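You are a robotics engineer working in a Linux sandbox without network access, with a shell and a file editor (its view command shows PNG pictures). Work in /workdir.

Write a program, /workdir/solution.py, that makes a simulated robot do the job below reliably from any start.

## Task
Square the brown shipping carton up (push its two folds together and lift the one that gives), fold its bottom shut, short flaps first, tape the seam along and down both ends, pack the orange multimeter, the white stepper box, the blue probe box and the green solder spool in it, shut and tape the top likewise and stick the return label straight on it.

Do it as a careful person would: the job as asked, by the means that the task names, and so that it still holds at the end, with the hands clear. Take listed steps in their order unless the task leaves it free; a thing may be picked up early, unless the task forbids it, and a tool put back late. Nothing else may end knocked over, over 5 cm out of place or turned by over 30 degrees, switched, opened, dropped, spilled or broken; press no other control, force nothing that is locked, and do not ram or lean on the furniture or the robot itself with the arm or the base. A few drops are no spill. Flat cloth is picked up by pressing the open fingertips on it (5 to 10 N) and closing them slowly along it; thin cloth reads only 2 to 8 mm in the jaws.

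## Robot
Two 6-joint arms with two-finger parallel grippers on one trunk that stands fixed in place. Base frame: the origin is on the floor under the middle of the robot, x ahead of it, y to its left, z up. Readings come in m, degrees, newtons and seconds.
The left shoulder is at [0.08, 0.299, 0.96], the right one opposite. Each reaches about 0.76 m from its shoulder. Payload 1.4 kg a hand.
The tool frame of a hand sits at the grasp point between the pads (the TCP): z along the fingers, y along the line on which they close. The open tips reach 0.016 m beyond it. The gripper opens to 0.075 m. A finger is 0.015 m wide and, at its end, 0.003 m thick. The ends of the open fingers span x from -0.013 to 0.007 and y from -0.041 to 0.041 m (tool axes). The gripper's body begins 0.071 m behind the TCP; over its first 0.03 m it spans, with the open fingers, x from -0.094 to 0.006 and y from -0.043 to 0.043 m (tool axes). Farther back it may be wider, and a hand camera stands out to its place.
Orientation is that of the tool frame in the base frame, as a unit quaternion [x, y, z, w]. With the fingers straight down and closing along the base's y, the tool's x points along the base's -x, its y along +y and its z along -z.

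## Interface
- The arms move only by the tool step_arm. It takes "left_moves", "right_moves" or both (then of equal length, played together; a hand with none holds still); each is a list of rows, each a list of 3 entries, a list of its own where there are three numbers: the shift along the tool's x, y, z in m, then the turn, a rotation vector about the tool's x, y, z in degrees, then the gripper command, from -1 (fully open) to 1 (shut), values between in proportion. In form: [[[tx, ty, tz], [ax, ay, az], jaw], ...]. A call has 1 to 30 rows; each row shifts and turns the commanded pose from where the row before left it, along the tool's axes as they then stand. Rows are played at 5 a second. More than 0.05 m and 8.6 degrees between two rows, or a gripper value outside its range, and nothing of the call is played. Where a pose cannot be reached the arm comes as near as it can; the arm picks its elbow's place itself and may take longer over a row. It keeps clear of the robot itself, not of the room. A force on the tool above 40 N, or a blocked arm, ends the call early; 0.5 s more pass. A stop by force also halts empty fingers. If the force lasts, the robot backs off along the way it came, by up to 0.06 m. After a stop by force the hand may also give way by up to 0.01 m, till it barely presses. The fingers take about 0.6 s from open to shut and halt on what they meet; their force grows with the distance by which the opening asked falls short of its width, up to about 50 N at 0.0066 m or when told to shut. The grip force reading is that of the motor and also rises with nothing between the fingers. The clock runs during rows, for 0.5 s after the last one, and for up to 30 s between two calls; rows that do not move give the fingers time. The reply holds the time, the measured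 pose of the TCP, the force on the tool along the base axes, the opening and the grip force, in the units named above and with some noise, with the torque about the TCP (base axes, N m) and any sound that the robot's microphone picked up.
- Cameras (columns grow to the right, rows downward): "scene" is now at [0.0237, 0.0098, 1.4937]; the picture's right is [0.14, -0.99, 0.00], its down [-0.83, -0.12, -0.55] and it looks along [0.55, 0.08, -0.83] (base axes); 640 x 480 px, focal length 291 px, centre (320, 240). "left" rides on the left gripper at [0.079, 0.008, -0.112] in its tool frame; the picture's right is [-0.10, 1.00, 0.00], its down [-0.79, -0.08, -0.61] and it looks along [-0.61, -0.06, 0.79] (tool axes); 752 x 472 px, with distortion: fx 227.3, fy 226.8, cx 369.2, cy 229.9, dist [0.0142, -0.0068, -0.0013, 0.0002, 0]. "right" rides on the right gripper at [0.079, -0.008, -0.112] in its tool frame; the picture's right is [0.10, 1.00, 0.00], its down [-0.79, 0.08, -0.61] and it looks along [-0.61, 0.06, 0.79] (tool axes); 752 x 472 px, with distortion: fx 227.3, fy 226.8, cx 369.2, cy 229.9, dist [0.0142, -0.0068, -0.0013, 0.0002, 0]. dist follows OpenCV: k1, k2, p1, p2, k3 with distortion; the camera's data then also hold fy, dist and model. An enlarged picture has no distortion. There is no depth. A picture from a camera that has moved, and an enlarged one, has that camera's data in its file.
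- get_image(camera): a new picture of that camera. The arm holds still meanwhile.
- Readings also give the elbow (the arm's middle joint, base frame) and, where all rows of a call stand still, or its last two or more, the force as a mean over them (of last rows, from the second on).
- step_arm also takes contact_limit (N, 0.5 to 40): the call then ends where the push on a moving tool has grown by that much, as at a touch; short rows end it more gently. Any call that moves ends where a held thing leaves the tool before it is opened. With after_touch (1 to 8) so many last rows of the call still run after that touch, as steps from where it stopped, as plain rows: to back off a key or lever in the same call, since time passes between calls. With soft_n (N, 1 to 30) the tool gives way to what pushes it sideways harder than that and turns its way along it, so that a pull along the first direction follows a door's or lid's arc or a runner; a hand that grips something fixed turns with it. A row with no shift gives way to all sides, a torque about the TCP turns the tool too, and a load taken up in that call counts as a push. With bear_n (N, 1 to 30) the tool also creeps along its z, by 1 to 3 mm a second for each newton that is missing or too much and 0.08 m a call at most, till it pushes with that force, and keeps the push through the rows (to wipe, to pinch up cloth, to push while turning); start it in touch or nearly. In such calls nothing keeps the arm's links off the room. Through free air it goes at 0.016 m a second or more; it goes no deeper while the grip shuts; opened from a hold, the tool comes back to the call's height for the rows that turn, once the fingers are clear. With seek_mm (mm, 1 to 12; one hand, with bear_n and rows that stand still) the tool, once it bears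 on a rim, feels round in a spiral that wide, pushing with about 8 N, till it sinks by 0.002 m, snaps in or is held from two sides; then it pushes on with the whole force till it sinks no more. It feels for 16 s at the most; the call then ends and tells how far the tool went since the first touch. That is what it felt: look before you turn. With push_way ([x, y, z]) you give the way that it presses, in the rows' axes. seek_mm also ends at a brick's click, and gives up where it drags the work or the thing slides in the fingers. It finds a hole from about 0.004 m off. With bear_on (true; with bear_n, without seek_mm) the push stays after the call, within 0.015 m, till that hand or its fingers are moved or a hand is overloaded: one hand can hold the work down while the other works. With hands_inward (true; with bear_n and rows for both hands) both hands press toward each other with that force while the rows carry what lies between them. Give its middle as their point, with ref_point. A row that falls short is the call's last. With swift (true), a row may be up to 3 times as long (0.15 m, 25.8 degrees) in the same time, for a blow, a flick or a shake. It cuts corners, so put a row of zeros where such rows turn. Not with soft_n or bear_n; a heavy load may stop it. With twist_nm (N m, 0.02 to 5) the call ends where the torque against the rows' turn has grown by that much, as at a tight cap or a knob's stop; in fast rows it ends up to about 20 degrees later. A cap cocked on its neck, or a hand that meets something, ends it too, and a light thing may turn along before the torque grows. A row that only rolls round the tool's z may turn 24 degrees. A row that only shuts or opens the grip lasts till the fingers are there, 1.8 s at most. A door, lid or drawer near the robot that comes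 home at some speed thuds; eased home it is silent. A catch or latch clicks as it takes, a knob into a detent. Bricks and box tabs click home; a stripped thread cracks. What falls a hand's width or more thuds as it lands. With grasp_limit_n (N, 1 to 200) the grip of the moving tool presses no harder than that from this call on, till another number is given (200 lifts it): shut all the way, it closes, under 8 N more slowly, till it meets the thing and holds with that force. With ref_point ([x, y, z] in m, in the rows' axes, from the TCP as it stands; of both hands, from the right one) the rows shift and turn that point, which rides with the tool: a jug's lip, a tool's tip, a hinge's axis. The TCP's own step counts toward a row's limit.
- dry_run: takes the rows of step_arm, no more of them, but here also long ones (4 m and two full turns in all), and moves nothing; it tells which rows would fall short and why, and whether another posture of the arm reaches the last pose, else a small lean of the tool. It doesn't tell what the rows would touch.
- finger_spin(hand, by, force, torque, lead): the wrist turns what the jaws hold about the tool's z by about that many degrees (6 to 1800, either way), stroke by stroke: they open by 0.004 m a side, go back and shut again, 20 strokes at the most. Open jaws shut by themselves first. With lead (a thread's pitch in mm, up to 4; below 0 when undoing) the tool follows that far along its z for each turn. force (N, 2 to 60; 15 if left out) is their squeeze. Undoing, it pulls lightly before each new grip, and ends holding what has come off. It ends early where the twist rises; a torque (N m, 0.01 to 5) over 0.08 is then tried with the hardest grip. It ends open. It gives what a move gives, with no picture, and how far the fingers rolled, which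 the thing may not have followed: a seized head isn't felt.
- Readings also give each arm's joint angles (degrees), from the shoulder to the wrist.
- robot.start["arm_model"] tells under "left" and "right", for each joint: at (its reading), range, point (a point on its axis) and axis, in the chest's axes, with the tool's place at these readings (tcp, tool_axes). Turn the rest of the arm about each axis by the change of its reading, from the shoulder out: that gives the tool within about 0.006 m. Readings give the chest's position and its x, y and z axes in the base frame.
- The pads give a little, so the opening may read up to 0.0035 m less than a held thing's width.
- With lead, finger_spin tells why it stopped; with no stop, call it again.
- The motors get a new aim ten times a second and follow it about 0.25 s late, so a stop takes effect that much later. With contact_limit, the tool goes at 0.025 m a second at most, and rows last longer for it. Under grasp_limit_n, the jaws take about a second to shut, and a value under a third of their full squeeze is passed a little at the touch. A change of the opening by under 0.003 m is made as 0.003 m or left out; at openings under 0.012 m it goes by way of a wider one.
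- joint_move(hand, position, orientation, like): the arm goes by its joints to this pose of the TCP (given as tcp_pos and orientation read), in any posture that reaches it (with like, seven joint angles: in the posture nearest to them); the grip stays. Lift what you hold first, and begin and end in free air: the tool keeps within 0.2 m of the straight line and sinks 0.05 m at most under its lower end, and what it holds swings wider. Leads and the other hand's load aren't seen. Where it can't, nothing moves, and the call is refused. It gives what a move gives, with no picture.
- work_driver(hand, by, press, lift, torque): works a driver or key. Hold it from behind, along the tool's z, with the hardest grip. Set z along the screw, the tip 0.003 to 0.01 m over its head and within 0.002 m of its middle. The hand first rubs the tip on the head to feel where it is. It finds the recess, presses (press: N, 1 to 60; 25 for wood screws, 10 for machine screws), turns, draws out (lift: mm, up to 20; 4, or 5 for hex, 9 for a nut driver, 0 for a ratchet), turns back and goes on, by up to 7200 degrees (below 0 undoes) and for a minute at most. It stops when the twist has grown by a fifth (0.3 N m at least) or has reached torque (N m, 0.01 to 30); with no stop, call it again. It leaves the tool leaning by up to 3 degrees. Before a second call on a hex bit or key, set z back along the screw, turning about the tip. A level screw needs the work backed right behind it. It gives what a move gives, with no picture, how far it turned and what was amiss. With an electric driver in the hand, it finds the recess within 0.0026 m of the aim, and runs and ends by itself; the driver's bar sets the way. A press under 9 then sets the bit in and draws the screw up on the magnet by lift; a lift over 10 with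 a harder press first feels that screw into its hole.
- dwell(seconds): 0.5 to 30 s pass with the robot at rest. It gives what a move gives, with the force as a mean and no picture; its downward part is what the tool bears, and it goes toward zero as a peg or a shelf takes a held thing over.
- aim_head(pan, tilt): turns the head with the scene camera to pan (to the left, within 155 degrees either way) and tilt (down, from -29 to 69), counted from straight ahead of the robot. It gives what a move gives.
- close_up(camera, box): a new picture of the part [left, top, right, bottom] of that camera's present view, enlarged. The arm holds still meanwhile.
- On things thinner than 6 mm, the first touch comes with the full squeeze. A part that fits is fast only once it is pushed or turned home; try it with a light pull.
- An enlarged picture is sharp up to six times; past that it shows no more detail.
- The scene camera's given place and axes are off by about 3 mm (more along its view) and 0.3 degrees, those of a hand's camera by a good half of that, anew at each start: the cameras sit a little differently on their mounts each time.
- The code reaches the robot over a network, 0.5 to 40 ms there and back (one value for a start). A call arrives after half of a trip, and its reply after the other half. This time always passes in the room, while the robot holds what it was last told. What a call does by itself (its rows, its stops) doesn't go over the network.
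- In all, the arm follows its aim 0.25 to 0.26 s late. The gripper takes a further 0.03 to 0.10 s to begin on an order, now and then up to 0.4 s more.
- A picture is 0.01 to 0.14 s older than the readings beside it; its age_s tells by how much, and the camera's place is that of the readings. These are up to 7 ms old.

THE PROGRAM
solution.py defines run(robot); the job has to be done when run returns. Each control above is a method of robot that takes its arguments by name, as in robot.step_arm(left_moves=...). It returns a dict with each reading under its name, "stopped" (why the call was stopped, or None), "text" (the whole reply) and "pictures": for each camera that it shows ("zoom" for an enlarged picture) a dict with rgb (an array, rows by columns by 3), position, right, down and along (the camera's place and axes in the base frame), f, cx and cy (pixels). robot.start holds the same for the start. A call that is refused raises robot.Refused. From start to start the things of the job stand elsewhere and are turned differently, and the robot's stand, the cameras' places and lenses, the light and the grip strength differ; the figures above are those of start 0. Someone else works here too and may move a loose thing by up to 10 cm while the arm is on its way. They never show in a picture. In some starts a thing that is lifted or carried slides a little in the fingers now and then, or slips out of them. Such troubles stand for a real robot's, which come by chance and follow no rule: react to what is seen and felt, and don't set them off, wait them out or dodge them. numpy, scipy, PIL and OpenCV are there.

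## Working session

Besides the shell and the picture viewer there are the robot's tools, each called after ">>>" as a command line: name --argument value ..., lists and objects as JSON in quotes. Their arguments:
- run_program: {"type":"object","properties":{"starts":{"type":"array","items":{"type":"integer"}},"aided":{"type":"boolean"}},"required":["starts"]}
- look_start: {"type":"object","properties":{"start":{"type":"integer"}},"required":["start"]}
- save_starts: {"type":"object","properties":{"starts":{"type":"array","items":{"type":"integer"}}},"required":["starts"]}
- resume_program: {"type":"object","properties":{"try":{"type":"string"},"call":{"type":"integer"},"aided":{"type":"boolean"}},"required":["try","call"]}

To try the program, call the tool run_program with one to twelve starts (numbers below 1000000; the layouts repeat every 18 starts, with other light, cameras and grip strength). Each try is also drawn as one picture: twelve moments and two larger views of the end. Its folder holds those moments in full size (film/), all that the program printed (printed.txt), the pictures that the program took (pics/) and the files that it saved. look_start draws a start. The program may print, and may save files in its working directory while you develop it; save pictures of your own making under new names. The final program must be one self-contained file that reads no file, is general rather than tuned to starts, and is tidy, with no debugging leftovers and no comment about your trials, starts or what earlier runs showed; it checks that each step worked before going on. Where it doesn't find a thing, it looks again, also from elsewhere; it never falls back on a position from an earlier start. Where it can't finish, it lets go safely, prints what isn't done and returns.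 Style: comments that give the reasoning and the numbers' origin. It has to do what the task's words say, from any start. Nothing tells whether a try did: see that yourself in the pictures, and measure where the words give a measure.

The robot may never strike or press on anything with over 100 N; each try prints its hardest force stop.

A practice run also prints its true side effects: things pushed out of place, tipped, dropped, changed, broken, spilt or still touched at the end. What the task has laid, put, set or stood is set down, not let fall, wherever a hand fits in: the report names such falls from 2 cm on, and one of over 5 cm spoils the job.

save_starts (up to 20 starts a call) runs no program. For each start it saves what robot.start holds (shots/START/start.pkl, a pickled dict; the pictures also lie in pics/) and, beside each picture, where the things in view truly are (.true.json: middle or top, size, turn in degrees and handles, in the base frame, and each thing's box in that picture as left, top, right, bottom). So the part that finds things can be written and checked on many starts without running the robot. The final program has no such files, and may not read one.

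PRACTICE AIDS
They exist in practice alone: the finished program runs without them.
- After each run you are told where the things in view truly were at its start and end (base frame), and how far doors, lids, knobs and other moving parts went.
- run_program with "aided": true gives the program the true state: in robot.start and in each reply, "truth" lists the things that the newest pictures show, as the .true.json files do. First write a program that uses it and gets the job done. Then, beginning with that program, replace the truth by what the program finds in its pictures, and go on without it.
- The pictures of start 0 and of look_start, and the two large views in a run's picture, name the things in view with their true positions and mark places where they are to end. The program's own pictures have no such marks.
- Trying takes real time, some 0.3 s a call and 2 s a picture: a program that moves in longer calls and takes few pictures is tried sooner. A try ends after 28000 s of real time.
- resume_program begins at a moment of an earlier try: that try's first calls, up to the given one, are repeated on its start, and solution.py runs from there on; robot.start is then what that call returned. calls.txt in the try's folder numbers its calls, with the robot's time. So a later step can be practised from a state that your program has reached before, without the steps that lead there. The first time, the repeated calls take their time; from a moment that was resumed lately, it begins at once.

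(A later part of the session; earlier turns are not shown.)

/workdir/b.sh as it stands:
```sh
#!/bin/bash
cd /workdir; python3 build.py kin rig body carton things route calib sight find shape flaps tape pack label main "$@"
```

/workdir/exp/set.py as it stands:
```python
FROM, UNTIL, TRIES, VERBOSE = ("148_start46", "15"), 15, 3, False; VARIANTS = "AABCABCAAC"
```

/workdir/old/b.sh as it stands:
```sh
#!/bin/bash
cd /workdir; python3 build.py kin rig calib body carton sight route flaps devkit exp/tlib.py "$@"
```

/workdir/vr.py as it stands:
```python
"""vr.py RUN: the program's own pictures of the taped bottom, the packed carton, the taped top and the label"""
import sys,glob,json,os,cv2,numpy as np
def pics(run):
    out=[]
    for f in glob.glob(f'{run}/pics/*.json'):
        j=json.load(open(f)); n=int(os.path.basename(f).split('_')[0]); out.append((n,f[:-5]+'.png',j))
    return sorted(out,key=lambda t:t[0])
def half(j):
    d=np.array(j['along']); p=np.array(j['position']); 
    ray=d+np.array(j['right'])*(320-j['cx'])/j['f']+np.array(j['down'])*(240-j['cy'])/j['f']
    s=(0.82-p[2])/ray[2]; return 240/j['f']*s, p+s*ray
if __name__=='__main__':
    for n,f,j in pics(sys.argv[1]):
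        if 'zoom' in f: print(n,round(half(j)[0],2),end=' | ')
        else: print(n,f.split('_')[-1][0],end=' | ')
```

```bash
cd /workdir && sed -n 1,420p src/shape.py
```

```text
from find import *

# ---- Squaring, raising and turning the carton ------------------------------------------------------------------------


def note(rig, **changes):
    """Tell the world model what has just been done to the carton."""
    rig.world["carton"] = replace(rig.world["carton"], **changes)
    return rig.world["carton"]


def work_place(rig, ahead, left, yaw):
    return dict(x=rig.place[0] + ahead, y=rig.place[1] + left, yaw=yaw)


def taping_place(rig):
    """The seam points at the right arm's wrist here, so that the gun can follow it with its handle upright."""
    return work_place(rig, 0, 0, 55.0)


def tumble_place(rig):
    """Where the carton is turned over: far enough out for level hands, short of the leaflet."""
    return dict(x=min(0.5, rig.world["leaflet"].x - 0.1), y=-0.02, yaw=0.0)


def between(box, place, share):
    return replace(box, **{key: getattr(box, key) + share * (value - getattr(box, key)) for key, value in place.items()})


def middle(box):
    return box.T @ pose(-WALL / 2 * UP)


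def tumbled(box, pitch, depth, lift):
    """The middle of a carton that is pitched forwards and would, without the lift, just touch the table."""
    low = depth * abs(np.cos(np.radians(pitch))) + (HALF_W + CARD / 2) * abs(np.sin(np.radians(pitch)))
    return pose((box.x, box.y, TABLE + low + lift), rot(UP, box.yaw) @ rot(LEFT, pitch))


def hover(rig, plan):
    """Bring the hands to the poses and openings that plan(carton) gives. The carton may be moved meanwhile."""
    for _ in range(4):
        poses = plan(rig.world["carton"])
        for hand, (T, width) in poses.items():
            rig.arm[hand].push_at = TIP
            travel(rig, hand, T, jaw_for(width))
        if not carton_moved(rig):
            return rig.world["carton"]
        park(rig, *poses)
        see_carton(rig)
    raise Failed("the carton does not stay in its place")


def pinch(rig, hand, grasp, back, opening=0.04):
    """Take a flap between the jaws at grasp(carton), coming in against back (in the carton's axes)."""
    box = hover(rig, lambda box: {hand: (shifted(grasp(box), box.way(*back)), opening)})
    rig.reach({hand: grasp(box)}, speed=0.015)
    need(0.0012 < rig.shut(hand) < 0.006, "the %s hand has missed its flap" % hand)
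    return box


def let_go(rig, hand, back, opening=0.03):
    rig.press({hand: NO_PUSH}, 2)
    rig.open(hand, opening)
    draw_back(rig, hand, back, speed=0.02)


def lift_off(rig, hand, back):
    start = rig.goal(hand)
    rig.move({hand: [shifted(start, 0.003 * UP)] * 2}, push={hand: NO_PUSH})
    rig.move({hand: shifted(start, back)})


def slide(rig, hand, place):
    """Take the carton, held by a flap, across the table; 3 mm of lift keep its edges from catching."""
    box = rig.world["carton"]
    own = inv(box.T) @ rig.goal(hand)
    path = [between(box, place, share).T @ own for share in np.linspace(0, 1, 7)]
    rig.press({hand: NO_PUSH}, 2)
    rig.move({hand: [shifted(T, 0.003 * UP) for T in path] + path[-1:]}, speed=0.008, turn=3)
    rig.settle(hand)
    note(rig, **place)
    return see_carton(rig)


# Squaring. The left fingertips stand on the table against the left fold; the upper tip of the slightly open right
# hand goes into the groove of the right fold, which is the one that can rise.
PRY_OPENING = 0.013
LEFT_FOLD = 0.1015  # from the middle of the wall that the carton lies on
SQUARE_ENOUGH = 22  # degrees of skew that the short flaps take out as they are folded in
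FOLD_TIP = {"left": vec(0.005, -0.003, 0.016), "right": vec(0.005, PRY_OPENING / 2 + 0.003, 0.016)}


def seat(box):
    """A frame on the table under the middle of the wall that the carton lies on."""
    return pose((box.x, box.y, TABLE), rot(UP, box.yaw)) @ pose(-HALF_W * np.sin(np.radians(box.skew)) * LEFT)


def at_fold(S, hand, style, y, z):
    along, lean, tilt = style
    R = S[:3, :3] @ rot(AHEAD, -SIDE[hand] * lean) @ rot(LEFT, -tilt) @ axes(-UP, -AHEAD)
    return pose(apply(S, (along, y, z)) - R @ FOLD_TIP[hand], R)


def fold_arc(angle):
    """Where the right fingertip is (across, up) when the right wall has risen by this angle."""
    return vec(-0.108 - 0.15 * np.cos(np.radians(angle)), 0.0035 + 0.15 * np.sin(np.radians(angle)))


def fold_start(box, hand):
    """Where the fingertip meets its fold (across, up)."""
    return vec(LEFT_FOLD, 0.003) if hand == "left" else vec(-0.2615, 0.0095) if box.skew == FLAT else fold_arc(90 + box.skew)


def room_to_make(rig, box):
    """The creases spring back by some 55 degrees, so they are bent as far past square. To have room for that, the
    carton first goes this far to the right, to the end of the patch that it lay on."""
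    x, y, _ = apply(seat(box), HALF_W * np.sin(np.radians(56)) * LEFT)
    return 0.0 if box.skew != FLAT and apart(replace(box, x=x, y=y, skew=56.0), on_top(rig.world, "carton")) > 0.01 else 0.11


def fold_ways(rig, box, hand):
    """The hand's ways to work at its fold: the place along the fold, its outward lean and its forward tilt."""
    shift = vec(room_to_make(rig, box), 0)
    stations = [fold_start(box, hand) + (0.016 * SIDE[hand], 0)] + {
        "left": [vec(0.1, 0.003), vec(0.1, 0.015) - shift],
        "right": [fold_arc(max(45, 90 + box.skew)), fold_arc(90), fold_arc(90) - shift, fold_arc(146) - shift]}[hand]
    return [(200 * abs(along) + 0.4 * abs(lean - 30) + 0.1 * abs(tilt - 30), hand,
             [at_fold(seat(box), hand, (along, lean, tilt), *p) for p in stations], (along, lean, tilt))
            for along, lean, tilt in product((0, -0.02), (30, 23), (30, 20, 40, 48))]


def fold_styles(rig, box):
    styles = {hand: best_way(rig, fold_ways(rig, box, hand), PRY_OPENING, skip=("carton", "table")) for hand in HANDS}
    need(all(styles.values()), "there is no room at the carton's folds")
    return styles


def flat_place(rig):
    """Where the flat carton is best squared: straight, in the middle of the arms' reach, with room beside both folds."""
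    box, others = rig.world["carton"], on_top(rig.world, "carton")
    tightest = min(0.006, apart(box, others))
    # The hands keep their poses relative to the carton wherever it lies.
    hands = [[(cost, moved_balls(inv(seat(box)) @ poses[0], hand_balls(hand, PRY_OPENING)))
              for cost, _, poses, _ in fold_ways(rig, box, hand)] for hand in HANDS]
    best = (np.inf, None)
    places = [(150 * abs(x - 0.48) + 40 * abs(y - 0.04) + 0.3 * abs(yaw), dict(x=x, y=y, yaw=yaw))
              for x, y, yaw in product(np.arange(0.42, 0.5, 0.015), np.arange(-0.07, 0.16, 0.0125), (0, -8, 8, -15, 15))]
    for cost, place in sorted(places, key=lambda pair: pair[0]):
        moved = replace(box, **place)
        cost += 1000 * max(0, 0.02 - apart(moved, others))
        for ways in hands:
            if cost < best[0]:
                cost += min(extra + 1000 * max(0, 0.01 - clearance(moved_balls(seat(moved), balls), others)) for extra, balls in ways)
        if cost < best[0]:
            cost += 3000 * max(0, tightest - min(apart(between(box, place, share), others) for share in (0.15, 0.3, 0.6)))
            best = min(best, (cost, place), key=lambda pair: pair[0])
    return best[1]


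def drag_flat(rig):
    """Pull the flat carton into place under the edges of the open pads, which grip it better than the table does.
    It takes a hand near each end to turn it."""
    def both(box, z=0.0):
        frame = pose((box.x, box.y, TABLE + 3 * CARD + z), rot(UP, box.yaw + 90))
        return {hand: leaning(frame, apply(frame, 0.14 * SIDE[hand] * AHEAD), 25, own=vec(0.004, 0, 0.016)) for hand in HANDS}

    for _ in range(3):
        box, place = rig.world["carton"], flat_place(rig)
        if same_place(box, replace(box, **place), 0.01, 4):
            break
        box = hover(rig, lambda box: {hand: (T, 0.03) for hand, T in both(box, 0.05).items()})
        rig.reach(both(box, 0.012))
        rig.move({hand: [T] * 3 for hand, T in both(box).items()}, speed=0.005, push=dict.fromkeys(HANDS, -6 * UP))
        # Friction takes some 3 N from each hand, by which the soft arm would fall short.
        path = [both(between(box, place, share)) for share in (0, 0.1, 0.4, 0.7, 1, 1)]
        shifts = {hand: path[-1][hand][:3, 3] - path[0][hand][:3, 3] for hand in HANDS}
        rig.move({hand: [poses[hand] for poses in path[1:]] for hand in HANDS}, speed=0.008, turn=3,
                 push={hand: [3 * shift / max(0.01, np.linalg.norm(shift)) - 6 * UP] * 5 for hand, shift in shifts.items()})
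        rig.press(dict.fromkeys(HANDS, -2 * UP))
        rig.move({hand: [shifted(T, up * UP) for up in (0.003, 0.003, 0.05)] for hand, T in path[-1].items()},
                 push=dict.fromkeys(HANDS, [NO_PUSH] * 3))
        note(rig, **place)
        park(rig, *HANDS)
        see_carton(rig, "skew", otherwise=box)


def break_creases(rig):
    """Seat a fingertip at each fold and squeeze until the right fold rises. Gives the seat's frame and the hands' styles."""
    def outside(box, style, up):
        return {h: at_fold(seat(box), h, style[h], *(fold_start(box, h) + (SIDE[h] * out[h], up))) for h in HANDS}

    def tip(hand):
        return apply(inv(S) @ rig.at(hand), FOLD_TIP[hand])[1:]

    def squeeze(left, right, force, left_down, right_down, speed=0.03):
        rig.move({"left": [at_fold(S, "left", style["left"], *left)] * 4, "right": [at_fold(S, "right", style["right"], *right)] * 4},
                 push={"left": S[:3, :3] @ vec(0, -force, -left_down), "right": S[:3, :3] @ vec(0, force, -right_down)},
                 speed=speed, may_stop=True)

    # The tips come down 9 mm outside the carton's edges; the groove is 5 mm deep.
    out = {"left": 0.009, "right": 0.014}
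    box = hover(rig, lambda box: {h: (T, PRY_OPENING * (h == "right")) for h, T in outside(box, fold_styles(rig, box), 0.05).items()})
    S, style = seat(box), fold_styles(rig, box)
    left, right = [fold_start(box, hand) for hand in HANDS]
    for hand in HANDS:
        rig.arm[hand].push_at = FOLD_TIP[hand]
    rig.reach(outside(box, style, 0.015), speed=0.015)
    rig.reach(outside(box, style, 0.005))
    squeeze(left + (out["left"], 0), right - (out["right"], 0), 0, 2, 2, speed=0.001)
    # A leaning finger that is pushed along the table jams on it and then jumps. So the right one stays where it stands,
    # and the left one, barely bearing on the table, pushes the carton's groove onto it.
    S = S @ pose((tip("right") - right)[0] * LEFT)
    for force in (2, 3, 4, 5, 6, 7.5, 9):
        squeeze((max(LEFT_FOLD, tip("left")[0] - 0.002), left[1]), right, force, 0, 2)
        seated = (tip("left") - tip("right") - left + right)[0] < 0.004
        if seated:
            break
    need(seated, "the fingertips have not come up to the folds")
    S = S @ pose((tip("left") - left)[0] * LEFT)
    # The flat creases hold until the squeeze is some 15 N with the fold lifted by a centimetre.
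    for force, lift in ((6.5, 0), (8, 0), (8, 1), (11, 1), (13, 1), (15, 1), (17, 1), (19, 1)):
        if tip("right")[1] < 0.022:
            squeeze(left, right + (0, 0.012 * lift), force, 6, 2 - 2 * lift)
    # The squeeze has shifted the carton a little: the left fingertips tell where its fold is now.
    return S @ pose((tip("left") - left)[0] * LEFT), style


def square_up(rig):
    """Push the folds together, lift the right one, and bend the creases past square so that they spring back to it."""
    box = see_carton(rig, "skew")
    if abs(box.skew) < SQUARE_ENOUGH:
        return
    if box.skew == FLAT:
        drag_flat(rig)
    S, style = break_creases(rig)
    box = rig.world["carton"]
    risen = 90 + box.skew

    def swing_wall(angles, forces, left=None, bear=0.0, down=0.0):
        # The push leads from the rising fold to the anchored one, so that the carton is neither lifted nor dragged.
        leads = [force * unit((0, 0.22 + 0.15 * np.cos(a), -0.15 * np.sin(a))) for a, force in zip(np.radians(angles), forces)]
        paths = {"right": [at_fold(S, "right", style["right"], *fold_arc(a)) for a in angles]}
        if left is not None:
            paths["left"] = [at_fold(S, "left", style["left"], *left)] * len(angles)
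        rig.move(paths, speed=0.008, push={"right": [S[:3, :3] @ lead - down * UP for lead in leads],
                                           "left": [S[:3, :3] @ vec(0, -0.7 * lead[1], -bear) for lead in leads]})

    for angles in ((12, 12, 20, 20, 30), (45, 60, 75, 90, 90)):
        angles = np.maximum(angles, risen)
        swing_wall(angles, np.interp(angles, (12, 20, 30, 45, 60, 75), (16, 13, 9, 7, 5, 4)), (0.1005, 0.003), bear=6)
        note(rig, skew=angles[-1] - 90.0)
        note(rig, **dict(zip("xy", apply(S, HALF_W * np.sin(np.radians(angles[-1] - 90)) * LEFT))))
        need(see_carton(rig, "skew").skew + 90 > angles[-1] - 15, "the carton has not opened")
    swing_wall([90] * 2, [3] * 2, (0.1035, 0.003))
    swing_wall([90] * 2, [3] * 2, (0.1025, 0.015))
    S = S @ pose(-room_to_make(rig, box) * LEFT)
    swing_wall([90] * 2, [3] * 2, (0.1005, 0.015))
    swing_wall([92] * 2, [2] * 2, down=5)
    rig.move({"left": [at_fold(S, "left", style["left"], *p) for p in ((0.12, 0.035), (0.2, 0.14), (0.24, 0.2))]}, push={"left": NO_PUSH})
    swing_wall((105, 120, 135, 146, 146, 146), [2] * 6, down=5)
    swing_wall((130, 115, 100), [0] * 3)
    # From about square on the fingertip rises off the fold, so that it does not draw the wall back with it.
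    away = [fold_arc(angle) + (0, lift) for angle, lift in ((88, 0.008), (75, 0.025), (70, 0.07))]
    rig.move({"right": [at_fold(S, "right", style["right"], *p) for p in away]}, speed=0.008)
    note(rig, x=S[0, 3], y=S[1, 3], skew=-6.0)
    park(rig, *HANDS)
    need(abs(see_carton(rig, "skew").skew) < SQUARE_ENOUGH, "the carton has not stayed square")


def raising(box, place, hand, lean, pitch):
    """The grasp on the upper long flap of the lying carton, and the path that stands it up with that end on top.
    The hand comes pitched down a little; as its jaws shut, the carton tips by as much on its far edge."""
    def own(pitch):
        tip = box.on_flap("far", 0, 0.045, 0, SIDE[hand] * (lean - 25) / 1000)
        return inv(middle(box)) @ leaning(box.T, tip, SIDE[hand] * lean, pitch, 90 - 90 * SIDE[hand])

    depth = WALL / 2 + (CARD / 2 if box.under else FLAP)
    edge = apply(middle(box), (-HALF_W - CARD / 2, 0, -depth))
    x, y, _ = edge + rot(box.way(y=1), pitch) @ (middle(box)[:3, 3] - edge)
    path = [tumbled(between(replace(box, x=x, y=y), place, min(1, 1.3 * share)), (pitch - 90) * (1 - share), depth,
                    0.025 * abs(np.sin(np.pi * share)) ** 0.6) @ own(0) for share in np.linspace(0, 1, 9)]
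    grasp = shifted(middle(box) @ own(pitch), -0.003 * UP)
    return [shifted(grasp, box.way(0.012, 0.03 * SIDE[hand], 0.04)), grasp] + path


def stand_up(rig):
    """Raise the lying carton by a flap, so that the end that faces the robot comes on top."""
    box = see_carton(rig, "skew", otherwise=replace(rig.world["carton"], lying=False))
    if not box.lying:
        return
    place = work_place(rig, -0.015, 0.03, 0.0)
    ways = [(abs(pitch - 15) + 0.1 * abs(lean - 40), hand, raising(box, place, hand, lean, pitch), (hand, lean, pitch))
            for hand, lean, pitch in product(HANDS, (25, 35, 45, 55, 62), (10, 15, 20, 25))]
    way = best_way(rig, ways, 0.05, skip=("carton",))
    need(way, "no hand can raise the carton where it lies")
    hand = way[0]
    box = pinch(rig, hand, lambda box: raising(box, place, *way)[1], (0.012, 0.03 * SIDE[hand], 0.04), 0.05)
    rig.move({hand: raising(box, place, *way)[2:]}, speed=0.01, turn=4)
    rig.settle(hand)
    let_go(rig, hand, note(rig, lying=False, **place).way(0, 0.02 * SIDE[hand], 0.06))
    park(rig, hand)
    need(not see_carton(rig, "skew", otherwise=replace(box, **place)).lying, "the carton has not stood up")


def clasp(rig, spot, pitches, places):
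    """Squeeze the carton with 8 N at a spot (x, z from its middle) of both end walls, and take its middle through the
    places(carton). Each open hand, pitched by the first of the pitches that suits it, straddles an edge, so that it
    bears with its outer pad, which grips where the backs of the fingers would slide."""
    pads = {hand: vec(-0.0015, SIDE[hand] * MAX_OPENING / 2, 0.016) for hand in HANDS}

    def own(hand, pitch, out):
        R = rot(LEFT, pitch) @ rot(UP, -SIDE[hand] * 36) @ axes(AHEAD, -UP)
        pad = vec(spot[0], 0, spot[1]) + rot(LEFT, pitch) @ vec(-0.4 * out, SIDE[hand] * (HALF_L + CARD / 2 + out), 0)
        return pose(pad - R @ pads[hand], R)

    def both(C, out):
        return {hand: C @ own(hand, pitch[hand], out) for hand in HANDS}

    pitch = {hand: best_way(rig, [(cost, hand, [C @ own(hand, angle, 0) for C in places(rig.world["carton"])], angle)
                                  for cost, angle in enumerate(pitches)], MAX_OPENING, skip=("carton",)) for hand in HANDS}
    need(all(pitch.values()), "the hands cannot clasp the carton")
    box = hover(rig, lambda box: {h: (shifted(T, 0.06 * UP), MAX_OPENING) for h, T in both(middle(box), 0.03).items()})
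    path = places(box)
    for hand in HANDS:
        rig.arm[hand].push_at = pads[hand]
    rig.reach({h: [T, both(middle(box), 0.012)[h]] for h, T in both(middle(box), 0.025).items()}, speed=0.02)
    rig.move(both(middle(box), 0), speed=0.004)
    rig.press({h: -SIDE[h] * box.way(y=8) for h in HANDS}, 4)
    rig.move({h: [both(C, 0)[h] for C in path] for h in HANDS}, speed=0.008, turn=3,
             push={h: [-SIDE[h] * 8 * C[:3, 1] for C in path] for h in HANDS})
    rig.press(dict.fromkeys(HANDS, NO_PUSH), 4)
    rig.move(both(path[-1], 0.025), speed=0.008)
    rig.move({h: shifted(T, 0.08 * UP) for h, T in both(path[-1], 0.035).items()})


def swivel(rig, place):
    """Turn the shut carton on the table, and then shift it."""
    def places(box):
        turned = [replace(box, yaw=yaw) for yaw in np.linspace(box.yaw, place["yaw"], 6)]
        return [middle(b) for b in turned + [replace(box, **place)]]

    clasp(rig, (0.024 - HALF_W, 0.022), (60, 40, 30, 22), places)
    note(rig, **place)
    park(rig, *HANDS)
    return see_carton(rig)


def in_taping_place(rig, within):
    return same_place(rig.world["carton"], Carton(**taping_place(rig)), within, 300 * within)


def nudge(rig, place):
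    """Push a wall with a fingertip so that the carton comes nearer to place. It slides on its rim, some 0.11 m round
    its middle, so a push r beside the middle shifts and turns it as 0.11 squared to r. A radian counts as 0.19 m."""
    def finger(box, depth):
        # The fingers' straight edge is turned to the wall, or else their slanted one, leant clear of it.
        frame = box.T @ pose(R=rot(UP, np.degrees(np.arctan2(-out[0], out[1]))))
        half = (HALF_W if out[0] else HALF_L) + CARD / 2
        tip = apply(box.T, (half - depth) * out + r * np.cross(UP, out) - 0.04 * UP)
        return leaning(frame, tip, lean, tilt, 180 * (lean < 45), vec(0.007 if lean < 45 else -0.013, 0, 0.016))

    box, ways = rig.world["carton"], []
    wanted = apply(inv(box.T), replace(box, **place).T[:3, 3]) + 0.19 * np.radians(place["yaw"] - box.yaw) * UP
    for out, share in product(OUT.values(), (0, -0.4, 0.4, -0.75, 0.75)):
        r = share * (HALF_L if out[0] else HALF_W)
        effect = (0.19 * r * UP - 0.11 ** 2 * out) / (0.11 ** 2 + r ** 2)
        length = min(wanted @ effect / (effect @ effect), 0.08 if share == 0 else 0.05)
        for hand, lean, tilt in product(HANDS, (15, 35, 55), (0, -25, 25)) if length > 0.005 else ():
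            cost = 1000 * np.linalg.norm(wanted - length * effect) + 0.05 * abs(tilt)
            ways.append((cost, hand, [finger(box, -0.015), finger(box, length)], (hand, out, r, lean, tilt, length, effect)))
    way = best_way(rig, ways, skip=("carton",))
    need(way, "there is no room to push the carton")
    hand, out, r, lean, tilt, length, effect = way
    box = hover(rig, lambda box: {hand: (shifted(finger(box, -0.025), 0.08 * UP), 0.0)})
    rig.reach({hand: finger(box, -0.015)})
    rig.move({hand: [finger(box, length)] * 3}, speed=0.006, push={hand: -box.way(*out) * (2.0 if box.under else 0.5)})
    rig.move({hand: [finger(box, length - 0.025), shifted(finger(box, length - 0.035), 0.08 * UP)]}, push={hand: NO_PUSH})
    x, y, _ = apply(box.T, length * effect)
    note(rig, x=x, y=y, yaw=box.yaw + np.degrees(length * effect[2] / 0.19))
    park(rig, hand)
    see_carton(rig)


def bring_back(rig, within):
    """Put a carton that has no upright flap to be held by back in its place, should it have been moved."""
    see_carton(rig, "far", "near")
    for _ in range(8):
        if not in_taping_place(rig, within):
            nudge(rig, taping_place(rig))
    need(in_taping_place(rig, within), "the carton is not back in its place")


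def tip_over(rig):
    """Lay the carton, taped end up, on its far side. Held near its near side, it swings up to 30 degrees ahead of the
    hands, so these turn by only 65 degrees and then let it down flat."""
    def tipped(box):
        return Carton(box.x - 0.04, box.y, box.yaw, -box.skew, lying=True, under=90)

    def places(box):
        steps = [(pitch, 0.02) for pitch in (0, 10, 20, 30, 45, 55, 65)] + [(65, 0), (65, -0.038)]
        return [tumbled(replace(box, x=box.x - 0.02 * pitch / 65), pitch, WALL / 2 + FLAP, lift) for pitch, lift in steps]

    box = rig.world["carton"]
    if box.lying or (box := see_carton(rig, otherwise=tipped(box))).lying:
        return
    if not same_place(box, replace(box, **tumble_place(rig)), 0.03):
        need(abs(swivel(rig, tumble_place(rig)).yaw) < 12, "the carton has not turned")
    clasp(rig, (0.03 - HALF_W, -0.005), (15, 20, 25), places)
    box = rig.world["carton"]
    rig.world["carton"] = tipped(box)
    park(rig, *HANDS)
    need(see_carton(rig, otherwise=box).lying, "the carton has not tipped over")
```

```bash
cd /workdir && cat d.sh && cat exp/y.py && ls runs | tail -20 && cat runs/169_start68/printed.txt | head -30
```

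```text
#!/bin/bash
# ./d.sh 'python settings' [extra files]: dev build
cd /workdir; echo "$1" > exp/set.py; shift; ./b.sh devkit "$@" exp/set.py
_bc = break_creases
def break_creases(rig):
    plain = Rig.move; out = []
    def wrapped(self, paths, *a, **k):
        ok = plain(self, paths, *a, **k)
        if 'squeeze' in where():
            S = seat(self.world['carton']); l, r = [1000 * apply(inv(S) @ self.at(h), FOLD_TIP[h])[1:] for h in HANDS]
            out.append(f"{abs(k['push']['left'][1]):.0f}:{l[0]:.0f}/{l[1]:.0f},{l[0]-r[0]:.0f}/{r[1]:.0f}" + '!' * (not ok))
        return ok
    Rig.move = wrapped
    try: return _bc(rig)
    finally: Rig.move = plain; log('  ', *out)
156_start63
156_start64
157_start59
158_start59
159_start59
160_start59
161_start59
162_start59
163_start59
164_start59
165_start46
166_start46
167_start46
168_start46
169_start65
169_start66
169_start67
169_start68
169_start69
169_start70
could not square the carton up: the carton has not opened
could not square the carton up: the carton has not opened
could not square the carton up: the carton has not opened
could not square the carton up: stopped in row 9 (left hand): the force on the tool passed its limit at 40 N (the readings are from after the stop); the commanded pose is now the measured one
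stopped because stopped in row 9 (left hand): the force on the tool passed its limit at 40 N (the readings are from after the stop); the commanded pose is now the measured one; not done: square the carton up; stand the carton up, bottom on top; lay the tape gun ready; fold the bottom's short flaps; crease the bottom's long flaps; tape the bottom; tip the carton over; stand the carton on its bottom; pack the multimeter; pack the stepper box; pack the probe box; pack the spool; fold the top's short flaps; crease the top's long flaps; tape the top; lay the label on; press the label down; put the tape gun back
```

```bash
cd /workdir && ./d.sh 'FROM, UNTIL, TRIES, VERBOSE = None, 1, 2, True' exp/y.py && grep -n "def square_up" -A75 src_old2/shape.py; python3 vr.py runs/169_start68 | head -60
```

```text
182:def square_up(rig):
183-    box = see_carton(rig, "skew")
184-    if abs(box.skew) < SQUARE_ENOUGH:
185-        return
186-    if box.skew == FLAT:
187-        drag_flat(rig)
188-
189-    def tips(box, style, out, up):
190-        return {h: at_fold(seat(box), h, style[h], *(fold_start(box, h) + (SIDE[h] * out, up))) for h in HANDS}
191-
192-    def squeeze(force, left_down, right_down):
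193-        return {"left": S[:3, :3] @ vec(0, -force, -left_down), "right": S[:3, :3] @ vec(0, force, -right_down)}
194-
195-    box = hover(rig, lambda box: {h: (T, PRY_OPENING * (h == "right")) for h, T in tips(box, fold_styles(rig, box), 0.016, 0.05).items()})
196-    S, style, risen = seat(box), fold_styles(rig, box), 90 + box.skew
197-    for hand in HANDS:
198-        rig.arm[hand].push_at = FOLD_TIP[hand]
199-    rig.reach(tips(box, style, 0.015, 0.015), speed=0.015)
200-    rig.reach(tips(box, style, 0.015, 0.005))
201-    rig.move({h: [T] * 3 for h, T in tips(box, style, 0.014, 0).items()}, push=squeeze(0, 2, 2), may_stop=True)
202-    seated = tips(box, style, 0, 0)
203-    rig.move(seated, speed=0.003, push=squeeze(3, 2, 2), may_stop=True)
204-    # The fingertip snaps into the groove at about 5 N, which may set off a force stop. The flat creases then hold
205-    # until the squeeze is some 15 N with the fold lifted by a centimetre.
206-    for force, lift in ((5, 0), (6.5, 0), (8, 0), (8, 1), (11, 1), (13, 1), (15, 1), (17, 1), (19, 1)):
207-        if apply(inv(S) @ rig.at("right"), FOLD_TIP["right"])[2] < 0.022:
208-            rig.move({"left": [seated["left"]] * 4, "right": [shifted(seated["right"], 0.012 * lift * UP)] * 4}, push=squeeze(force, 6, 2 - 2 * lift), may_stop=True)
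209-    # The squeeze has shifted the carton a little: the left fingertips tell where its fold is now.
210-    S = S @ pose((apply(inv(S) @ rig.at("left"), FOLD_TIP["left"])[1] - 0.1015) * LEFT)
211-
212-    def swing_wall(angles, forces, left=None, bear=0.0, down=0.0):
213-        # The push leads from the rising fold to the anchored one, so that the carton is neither lifted nor dragged.
214-        leads = [force * unit((0, 0.22 + 0.15 * np.cos(a), -0.15 * np.sin(a))) for a, force in zip(np.radians(angles), forces)]
215-        paths = {"right": [at_fold(S, "right", style["right"], *fold_arc(a)) for a in angles]}
216-        if left is not None:
217-            paths["left"] = [at_fold(S, "left", style["left"], *left)] * len(angles)
218-        rig.move(paths, speed=0.008, push={"right": [S[:3, :3] @ lead - down * UP for lead in leads],
219-                                           "left": [S[:3, :3] @ vec(0, -0.7 * lead[1], -bear) for lead in leads]})
220-
221-    for angles in ((12, 12, 20, 20, 30), (45, 60, 75, 90, 90)):
222-        angles = np.maximum(angles, risen)
223-        swing_wall(angles, np.interp(angles, (12, 20, 30, 45, 60, 75), (16, 13, 9, 7, 5, 4)), (0.1005, 0.003), bear=6)
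224-        note(rig, skew=angles[-1] - 90.0)
225-        note(rig, **dict(zip("xy", apply(S, HALF_W * np.sin(np.radians(angles[-1] - 90)) * LEFT))))
226-        need(see_carton(rig, "skew").skew + 90 > angles[-1] - 15, "the carton has not opened")
227-    swing_wall([90] * 2, [3] * 2, (0.1035, 0.003))
228-    swing_wall([90] * 2, [3] * 2, (0.1025, 0.015))
229-    S = S @ pose(-room_to_make(rig, box) * LEFT)
230-    swing_wall([90] * 2, [3] * 2, (0.1005, 0.015))
231-    swing_wall([92] * 2, [2] * 2, down=5)
232-    rig.move({"left": [at_fold(S, "left", style["left"], *p) for p in ((0.12, 0.035), (0.2, 0.14), (0.24, 0.2))]}, push={"left": NO_PUSH})
233-    swing_wall((105, 120, 135, 146, 146, 146), [2] * 6, down=5)
234-    swing_wall((130, 115, 100), [0] * 3)
235-    # From about square on the fingertip rises off the fold, so that it does not draw the wall back with it.
236-    rig.move({"right": [at_fold(S, "right", style["right"], *(fold_arc(angle) + (0, lift))) for angle, lift in ((88, 0.008), (75, 0.025), (70, 0.07))]}, speed=0.008)
237-    note(rig, x=S[0, 3], y=S[1, 3], skew=-6.0)
238-    park(rig, *HANDS)
239-    need(abs(see_carton(rig, "skew").skew) < SQUARE_ENOUGH, "the carton has not stayed square")
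240-
241-
242-def raising(box, place, hand, lean, pitch):
243-    """The grasp on the upper long flap of the lying carton, and the path that stands it up with that end on top.
244-    The hand comes pitched down a little; as its jaws shut, the carton tips by as much on its far edge."""
245-    def own(pitch):
246-        return inv(middle(box)) @ leaning(box.T, box.on_flap("far", 0, 0.045, 0, SIDE[hand] * (lean - 25) / 1000), SIDE[hand] * lean, pitch, 90 - 90 * SIDE[hand])
247-
248-    depth = WALL / 2 + (CARD / 2 if box.under else FLAP)
249-    edge = apply(middle(box), (-HALF_W - CARD / 2, 0, -depth))
250-    x, y, _ = edge + rot(box.way(y=1), pitch) @ (middle(box)[:3, 3] - edge)
251-    path = [tumbled(between(replace(box, x=x, y=y), place, min(1, 1.3 * share)), (pitch - 90) * (1 - share), depth,
252-                    0.025 * abs(np.sin(np.pi * share)) ** 0.6) @ own(0) for share in np.linspace(0, 1, 9)]
253-    grasp = shifted(middle(box) @ own(pitch), -0.003 * UP)
254-    return [shifted(grasp, box.way(0.012, 0.03 * SIDE[hand], 0.04)), grasp] + path
255-
256-
257-def stand_up(rig):
0 l | 0 s | 0 r | 4 s | 5 0.27 | 6 0.28 | 7 0.27 | 10 l | 13 l | 17 l | 20 l | 24 l | 27 l | 31 l | 34 l | 37 l | 41 l | 45 r | 49 r | 52 r | 56 r | 59 r | 63 r | 66 r | 69 r | 73 r | 76 r | 78 s | 79 0.25 | 80 0.25 | 81 0.25 | 87 0.25 | 88 0.25 | 89 0.25 | 91 0.25 | 92 0.25 | 93 0.25 | 95 0.25 | 96 0.25 | 97 0.25 | 98 0.25 | 100 0.25 | 101 0.25 | 102 0.25 | 103 0.25 | 104 0.25 | 105 0.25 | 106 0.25 | 108 0.25 | 109 0.25 | 110 0.25 | 111 0.25 | 112 0.25 | 113 0.25 | 140 0.25 | 141 0.25 | 142 0.17 | 148 0.24 | 165 0.17 | 169 0.24 | 192 0.18 | 193 0.29 | 194 0.17 | 205 0.25 | 206 0.25 | 207 0.17 | 212 0.24 | 228 0.17 | 232 0.24 | 250 0.18 | 261 0.25 | 262 0.25 | 263 0.17 | 268 0.24 | 283 0.17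 | 287 0.24 | 304 0.18 | 315 0.25 | 316 0.25 | 317 0.17 | 320 0.24 | 336 0.17 | 339 0.24 | 
```

>>> run_program --starts '[68,70,60]' --aided true

```text
start 68: the program ran to its end; ended at 404 s after 225 calls; force stops 1, the hardest at 40 N; side effects: none; picture: runs/170_start68/film.png
truly, at the start (base frame, m): brown shipping carton middle [0.487, -0.029, 0.742], turned -80.0 degrees; orange multimeter middle [0.541, 0.323, 0.755], turned 102.0 degrees; brown shipping carton inside top [0.448, -0.036, 0.818], turned -80.0 degrees; white stepper box middle [0.422, 0.196, 0.759], turned 138.0 degrees; blue probe box middle [0.529, 0.183, 0.752], turned 104.0 degrees; green solder spool middle [0.523, -0.553, 0.754], turned -2.0 degrees; return label middle [0.657, 0.189, 0.815], turned -89.0 degrees; white sleeve middle [0.449, 0.514, 0.762], turned 90.0 degrees; white sleeve middle [0.449, 0.488, 0.762], turned 90.0 degrees; red thumb nut middle [0.408, 0.584, 0.746], turned -90.0 degrees; white sleeve middle [0.449, 0.462, 0.762], turned 90.0 degrees; white sleeve middle [0.449, 0.436, 0.762], turned 90.0 degrees; ball castor middle [0.494, 0.475, 0.765], turned -90.0 degrees; red thumb nut middle [0.459, 0.584, 0.746], turned -90.0 degrees; red thumb nut middle [0.408, 0.64, 0.746], turned -90.0 degrees; brown shipping carton front bottom flap middle [0.405, -0.044, 0.742], turned to 0.0 degrees (shut 90.0, open 0.0)
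truly, at the end (base frame, m): brown shipping carton middle [0.491, -0.006, 0.742], turned -91.0 degrees; orange multimeter middle [0.541, 0.323, 0.755], turned 102.0 degrees; brown shipping carton inside top [0.451, -0.005, 0.818], turned -91.0 degrees; white stepper box middle [0.422, 0.198, 0.759], turned 138.0 degrees; blue probe box middle [0.528, 0.198, 0.752], turned 100.0 degrees; green solder spool middle [0.523, -0.553, 0.754], turned -2.0 degrees; return label middle [0.657, 0.189, 0.815], turned -89.0 degrees; red thumb nut middle [0.408, 0.584, 0.746], turned -90.0 degrees; red thumb nut middle [0.408, 0.64, 0.746], turned -90.0 degrees; red thumb nut middle [0.459, 0.584, 0.746], turned -90.0 degrees; red thumb nut middle [0.459, 0.64, 0.746], turned -90.0 degrees; ball castor middle [0.494, 0.475, 0.765], turned -90.0 degrees; digit tube middle [0.507, -0.669, 0.778], turned -82.0 degrees; digit tube middle [0.507, -0.715, 0.778], turned -104.0 degrees; lithium cell middle [0.538, 0.475, 0.759], turned -90.0 degrees; green microcontroller board middle [0.532, 0.61, 0.746], turned -86.0 degrees
truly, parts that move: brown shipping carton front bottom flap turns from 90 (shut) to 0 (open) degrees: 0 at the start, 0 to 0.1 on the way, 0.1 at the end; brown shipping carton back bottom flap turns from 90 (shut) to 0 (open) degrees: 0 at the start, 0 to 0 on the way, 0 at the end; brown shipping carton left bottom flap turns from 90 (shut) to 0 (open) degrees: 0 at the start, 0 to 0 on the way, 0 at the end; brown shipping carton back wall turns from 90 (shut) to 0 (open) degrees: 178 at the start, 164.4 to 178 on the way, 177.8 at the end; brown shipping carton left wall turns from 90 (shut) to 0 (open) degrees: 2 at the start, 2 to 15.6 on the way, 2.2 at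 the end; brown shipping carton left top flap turns from 90 (shut) to 0 (open) degrees: 0 at the start, 0 to 0.1 on the way, 0 at the end; brown shipping carton front top flap turns from 90 (shut) to 0 (open) degrees: 0 at the start, 0 to 0.3 on the way, 0.2 at the end; brown shipping carton back top flap turns from 90 (shut) to 0 (open) degrees: 0 at the start, 0 to 0 on the way, 0 at the end
could not : the carton has not opened
could not : stopped in row 10 (left hand): the force on the tool passed its limit at 40 N (the readings are from after the stop); the commanded pose is now the measured one

start 70: the program ran to its end; ended at 300 s after 173 calls; force stops 0; side effects: none; picture: runs/170_start70/film.png
truly, at the start (base frame, m): brown shipping carton middle [0.426, 0.045, 0.742], turned -75.0 degrees; orange multimeter middle [0.426, 0.27, 0.755], turned -3.0 degrees; brown shipping carton inside top [0.388, 0.034, 0.818], turned -75.0 degrees; white stepper box middle [0.437, 0.407, 0.759], turned -50.0 degrees; blue probe box middle [0.519, 0.393, 0.752], turned 3.0 degrees; green solder spool middle [0.546, -0.408, 0.754], turned -83.0 degrees; return label middle [0.592, 0.302, 0.815], turned -90.0 degrees; brown shipping carton front bottom flap middle [0.346, 0.023, 0.742], turned to 0.0 degrees (shut 90.0, open 0.0); brown shipping carton left bottom flap middle [0.34, 0.058, 0.748], turned to 0.0 degrees (shut 90.0, open 0.0); brown shipping carton back bottom flap middle [0.385, -0.122, 0.751], turned to 0.0 degrees (shut 90.0, open 0.0); brown shipping carton left wall middle [0.417, 0.079, 0.748], turned to 2.0 degrees (shut 90.0, open 0.0); white sleeve middle [0.399, 0.536, 0.762], turned 90.0 degrees; brown shipping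 carton back wall middle [0.466, -0.1, 0.751], turned to 178.0 degrees (shut 90.0, open 0.0); white sleeve middle [0.399, 0.562, 0.762], turned 90.0 degrees; white sleeve middle [0.399, 0.588, 0.762], turned 90.0 degrees; white sleeve middle [0.399, 0.614, 0.762], turned 90.0 degrees
truly, at the end (base frame, m): brown shipping carton middle [0.501, -0.063, 0.742], turned -87.0 degrees; orange multimeter middle [0.426, 0.27, 0.755], turned -3.0 degrees; brown shipping carton inside top [0.461, -0.066, 0.818], turned -87.0 degrees; white stepper box middle [0.437, 0.407, 0.759], turned -50.0 degrees; blue probe box middle [0.519, 0.393, 0.752], turned 3.0 degrees; green solder spool middle [0.546, -0.408, 0.754], turned -83.0 degrees; return label middle [0.592, 0.302, 0.815], turned -90.0 degrees; white sleeve middle [0.399, 0.562, 0.762], turned 90.0 degrees; white sleeve middle [0.399, 0.536, 0.762], turned 90.0 degrees; white sleeve middle [0.399, 0.588, 0.762], turned 90.0 degrees; white sleeve middle [0.399, 0.614, 0.762], turned 90.0 degrees; ball castor middle [0.444, 0.575, 0.765], turned -90.0 degrees; red thumb nut middle [0.358, 0.684, 0.746], turned -90.0 degrees; digit tube middle [0.457, -0.569, 0.778], turned -82.0 degrees; digit tube middle [0.457, -0.615, 0.778], turned -104.0 degrees; digit tube middle [0.457, -0.661, 0.778], turned -65.0 degrees
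truly, parts that move: brown shipping carton front bottom flap turns from 90 (shut) to 0 (open) degrees: 0 at the start, 0 to 1.3 on the way, 1.3 at the end; brown shipping carton left bottom flap turns from 90 (shut) to 0 (open) degrees: 0 at the start, 0 to 0 on the way, 0 at the end; brown shipping carton back bottom flap turns from 90 (shut) to 0 (open) degrees: 0 at the start, 0 to 0 on the way, 0 at the end; brown shipping carton left wall turns from 90 (shut) to 0 (open) degrees: 2 at the start, 2 to 135 on the way, 85.4 at the end; brown shipping carton back wall turns from 90 (shut) to 0 (open) degrees: 178 at the start, 45 to 178 on the way, 94.6 at the end; brown shipping carton left top flap turns from 90 (shut) to 0 (open) degrees: 0 at the start, 0 to 0 on the way, 0 at the end; brown shipping carton front top flap turns from 90 (shut) to 0 (open) degrees: 0 at the start, 0 to 0.1 on the way, 0.1 at the end; brown shipping carton back top flap turns from 90 (shut) to 0 (open) degrees: 0 at the start, 0 to 0 on the way, 0 at the end

start 60: the program ran to its end; ended at 312 s after 180 calls; force stops 0; side effects: none; picture: runs/170_start60/film.png
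truly, at the start (base frame, m): brown shipping carton middle [0.487, 0.075, 0.742], turned -90.0 degrees; orange multimeter middle [0.468, 0.266, 0.755], turned 180.0 degrees; brown shipping carton inside top [0.447, 0.075, 0.818], turned -90.0 degrees; white stepper box middle [0.345, 0.412, 0.759], turned -2.0 degrees; blue probe box middle [0.33, 0.307, 0.752], turned -10.0 degrees; green solder spool middle [0.534, -0.452, 0.754], turned 135.0 degrees; return label middle [0.597, 0.31, 0.815], turned -90.0 degrees; brown shipping carton left bottom flap middle [0.407, 0.11, 0.748], turned to 0.0 degrees (shut 90.0, open 0.0); brown shipping carton front bottom flap middle [0.403, 0.075, 0.742], turned to 0.0 degrees (shut 90.0, open 0.0); brown shipping carton left wall middle [0.487, 0.11, 0.748], turned to 2.0 degrees (shut 90.0, open 0.0); digit tube middle [0.457, -0.569, 0.778], turned -82.0 degrees; brown shipping carton left top flap middle [0.567, 0.11, 0.748], turned to 0.0 degrees (shut 90.0, open 0.0); digit tube middle [0.457, -0.615, 0.778], turned -104.0 degrees; digit tube middle [0.509, -0.569, 0.778], turned -95.0 degrees; blue tape gun middle [0.511, -0.311, 0.769], turned 10.0 degrees; label feeder middle [0.623, 0.31, 0.777], turned -90.0 degrees
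truly, at the end (base frame, m): brown shipping carton middle [0.493, -0.066, 0.742], turned -81.0 degrees; orange multimeter middle [0.468, 0.266, 0.755], turned 180.0 degrees; brown shipping carton inside top [0.454, -0.072, 0.818], turned -81.0 degrees; white stepper box middle [0.345, 0.412, 0.759], turned -2.0 degrees; blue probe box middle [0.33, 0.307, 0.752], turned -10.0 degrees; green solder spool middle [0.534, -0.452, 0.754], turned 135.0 degrees; return label middle [0.597, 0.31, 0.815], turned -90.0 degrees; white sleeve middle [0.399, 0.562, 0.762], turned 90.0 degrees; white sleeve middle [0.399, 0.588, 0.762], turned 90.0 degrees; white sleeve middle [0.399, 0.536, 0.762], turned 90.0 degrees; white sleeve middle [0.399, 0.614, 0.762], turned 90.0 degrees; digit tube middle [0.457, -0.569, 0.778], turned -82.0 degrees; red thumb nut middle [0.358, 0.684, 0.746], turned -90.0 degrees; digit tube middle [0.457, -0.615, 0.778], turned -104.0 degrees; ball castor middle [0.444, 0.575, 0.765], turned -90.0 degrees; digit tube middle [0.457, -0.661, 0.778], turned -65.0 degrees
truly, parts that move: brown shipping carton left bottom flap turns from 90 (shut) to 0 (open) degrees: 0 at the start, 0 to 4.1 on the way, 1.2 at the end; brown shipping carton front bottom flap turns from 90 (shut) to 0 (open) degrees: 0 at the start, 0 to 1.3 on the way, 1.3 at the end; brown shipping carton left wall turns from 90 (shut) to 0 (open) degrees: 2 at the start, 2 to 135 on the way, 85.7 at the end; brown shipping carton left top flap turns from 90 (shut) to 0 (open) degrees: 0 at the start, 0 to 0 on the way, 0 at the end; brown shipping carton front top flap turns from 90 (shut) to 0 (open) degrees: 0 at the start, 0 to 0.3 on the way, 0.3 at the end; brown shipping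 carton back wall turns from 90 (shut) to 0 (open) degrees: 178 at the start, 45 to 178 on the way, 94.3 at the end; brown shipping carton back bottom flap turns from 90 (shut) to 0 (open) degrees: 0 at the start, 0 to 0 on the way, 0 at the end; brown shipping carton right bottom flap turns from 90 (shut) to 0 (open) degrees: -0 at the start, -0 to -0 on the way, 0 at the end
```

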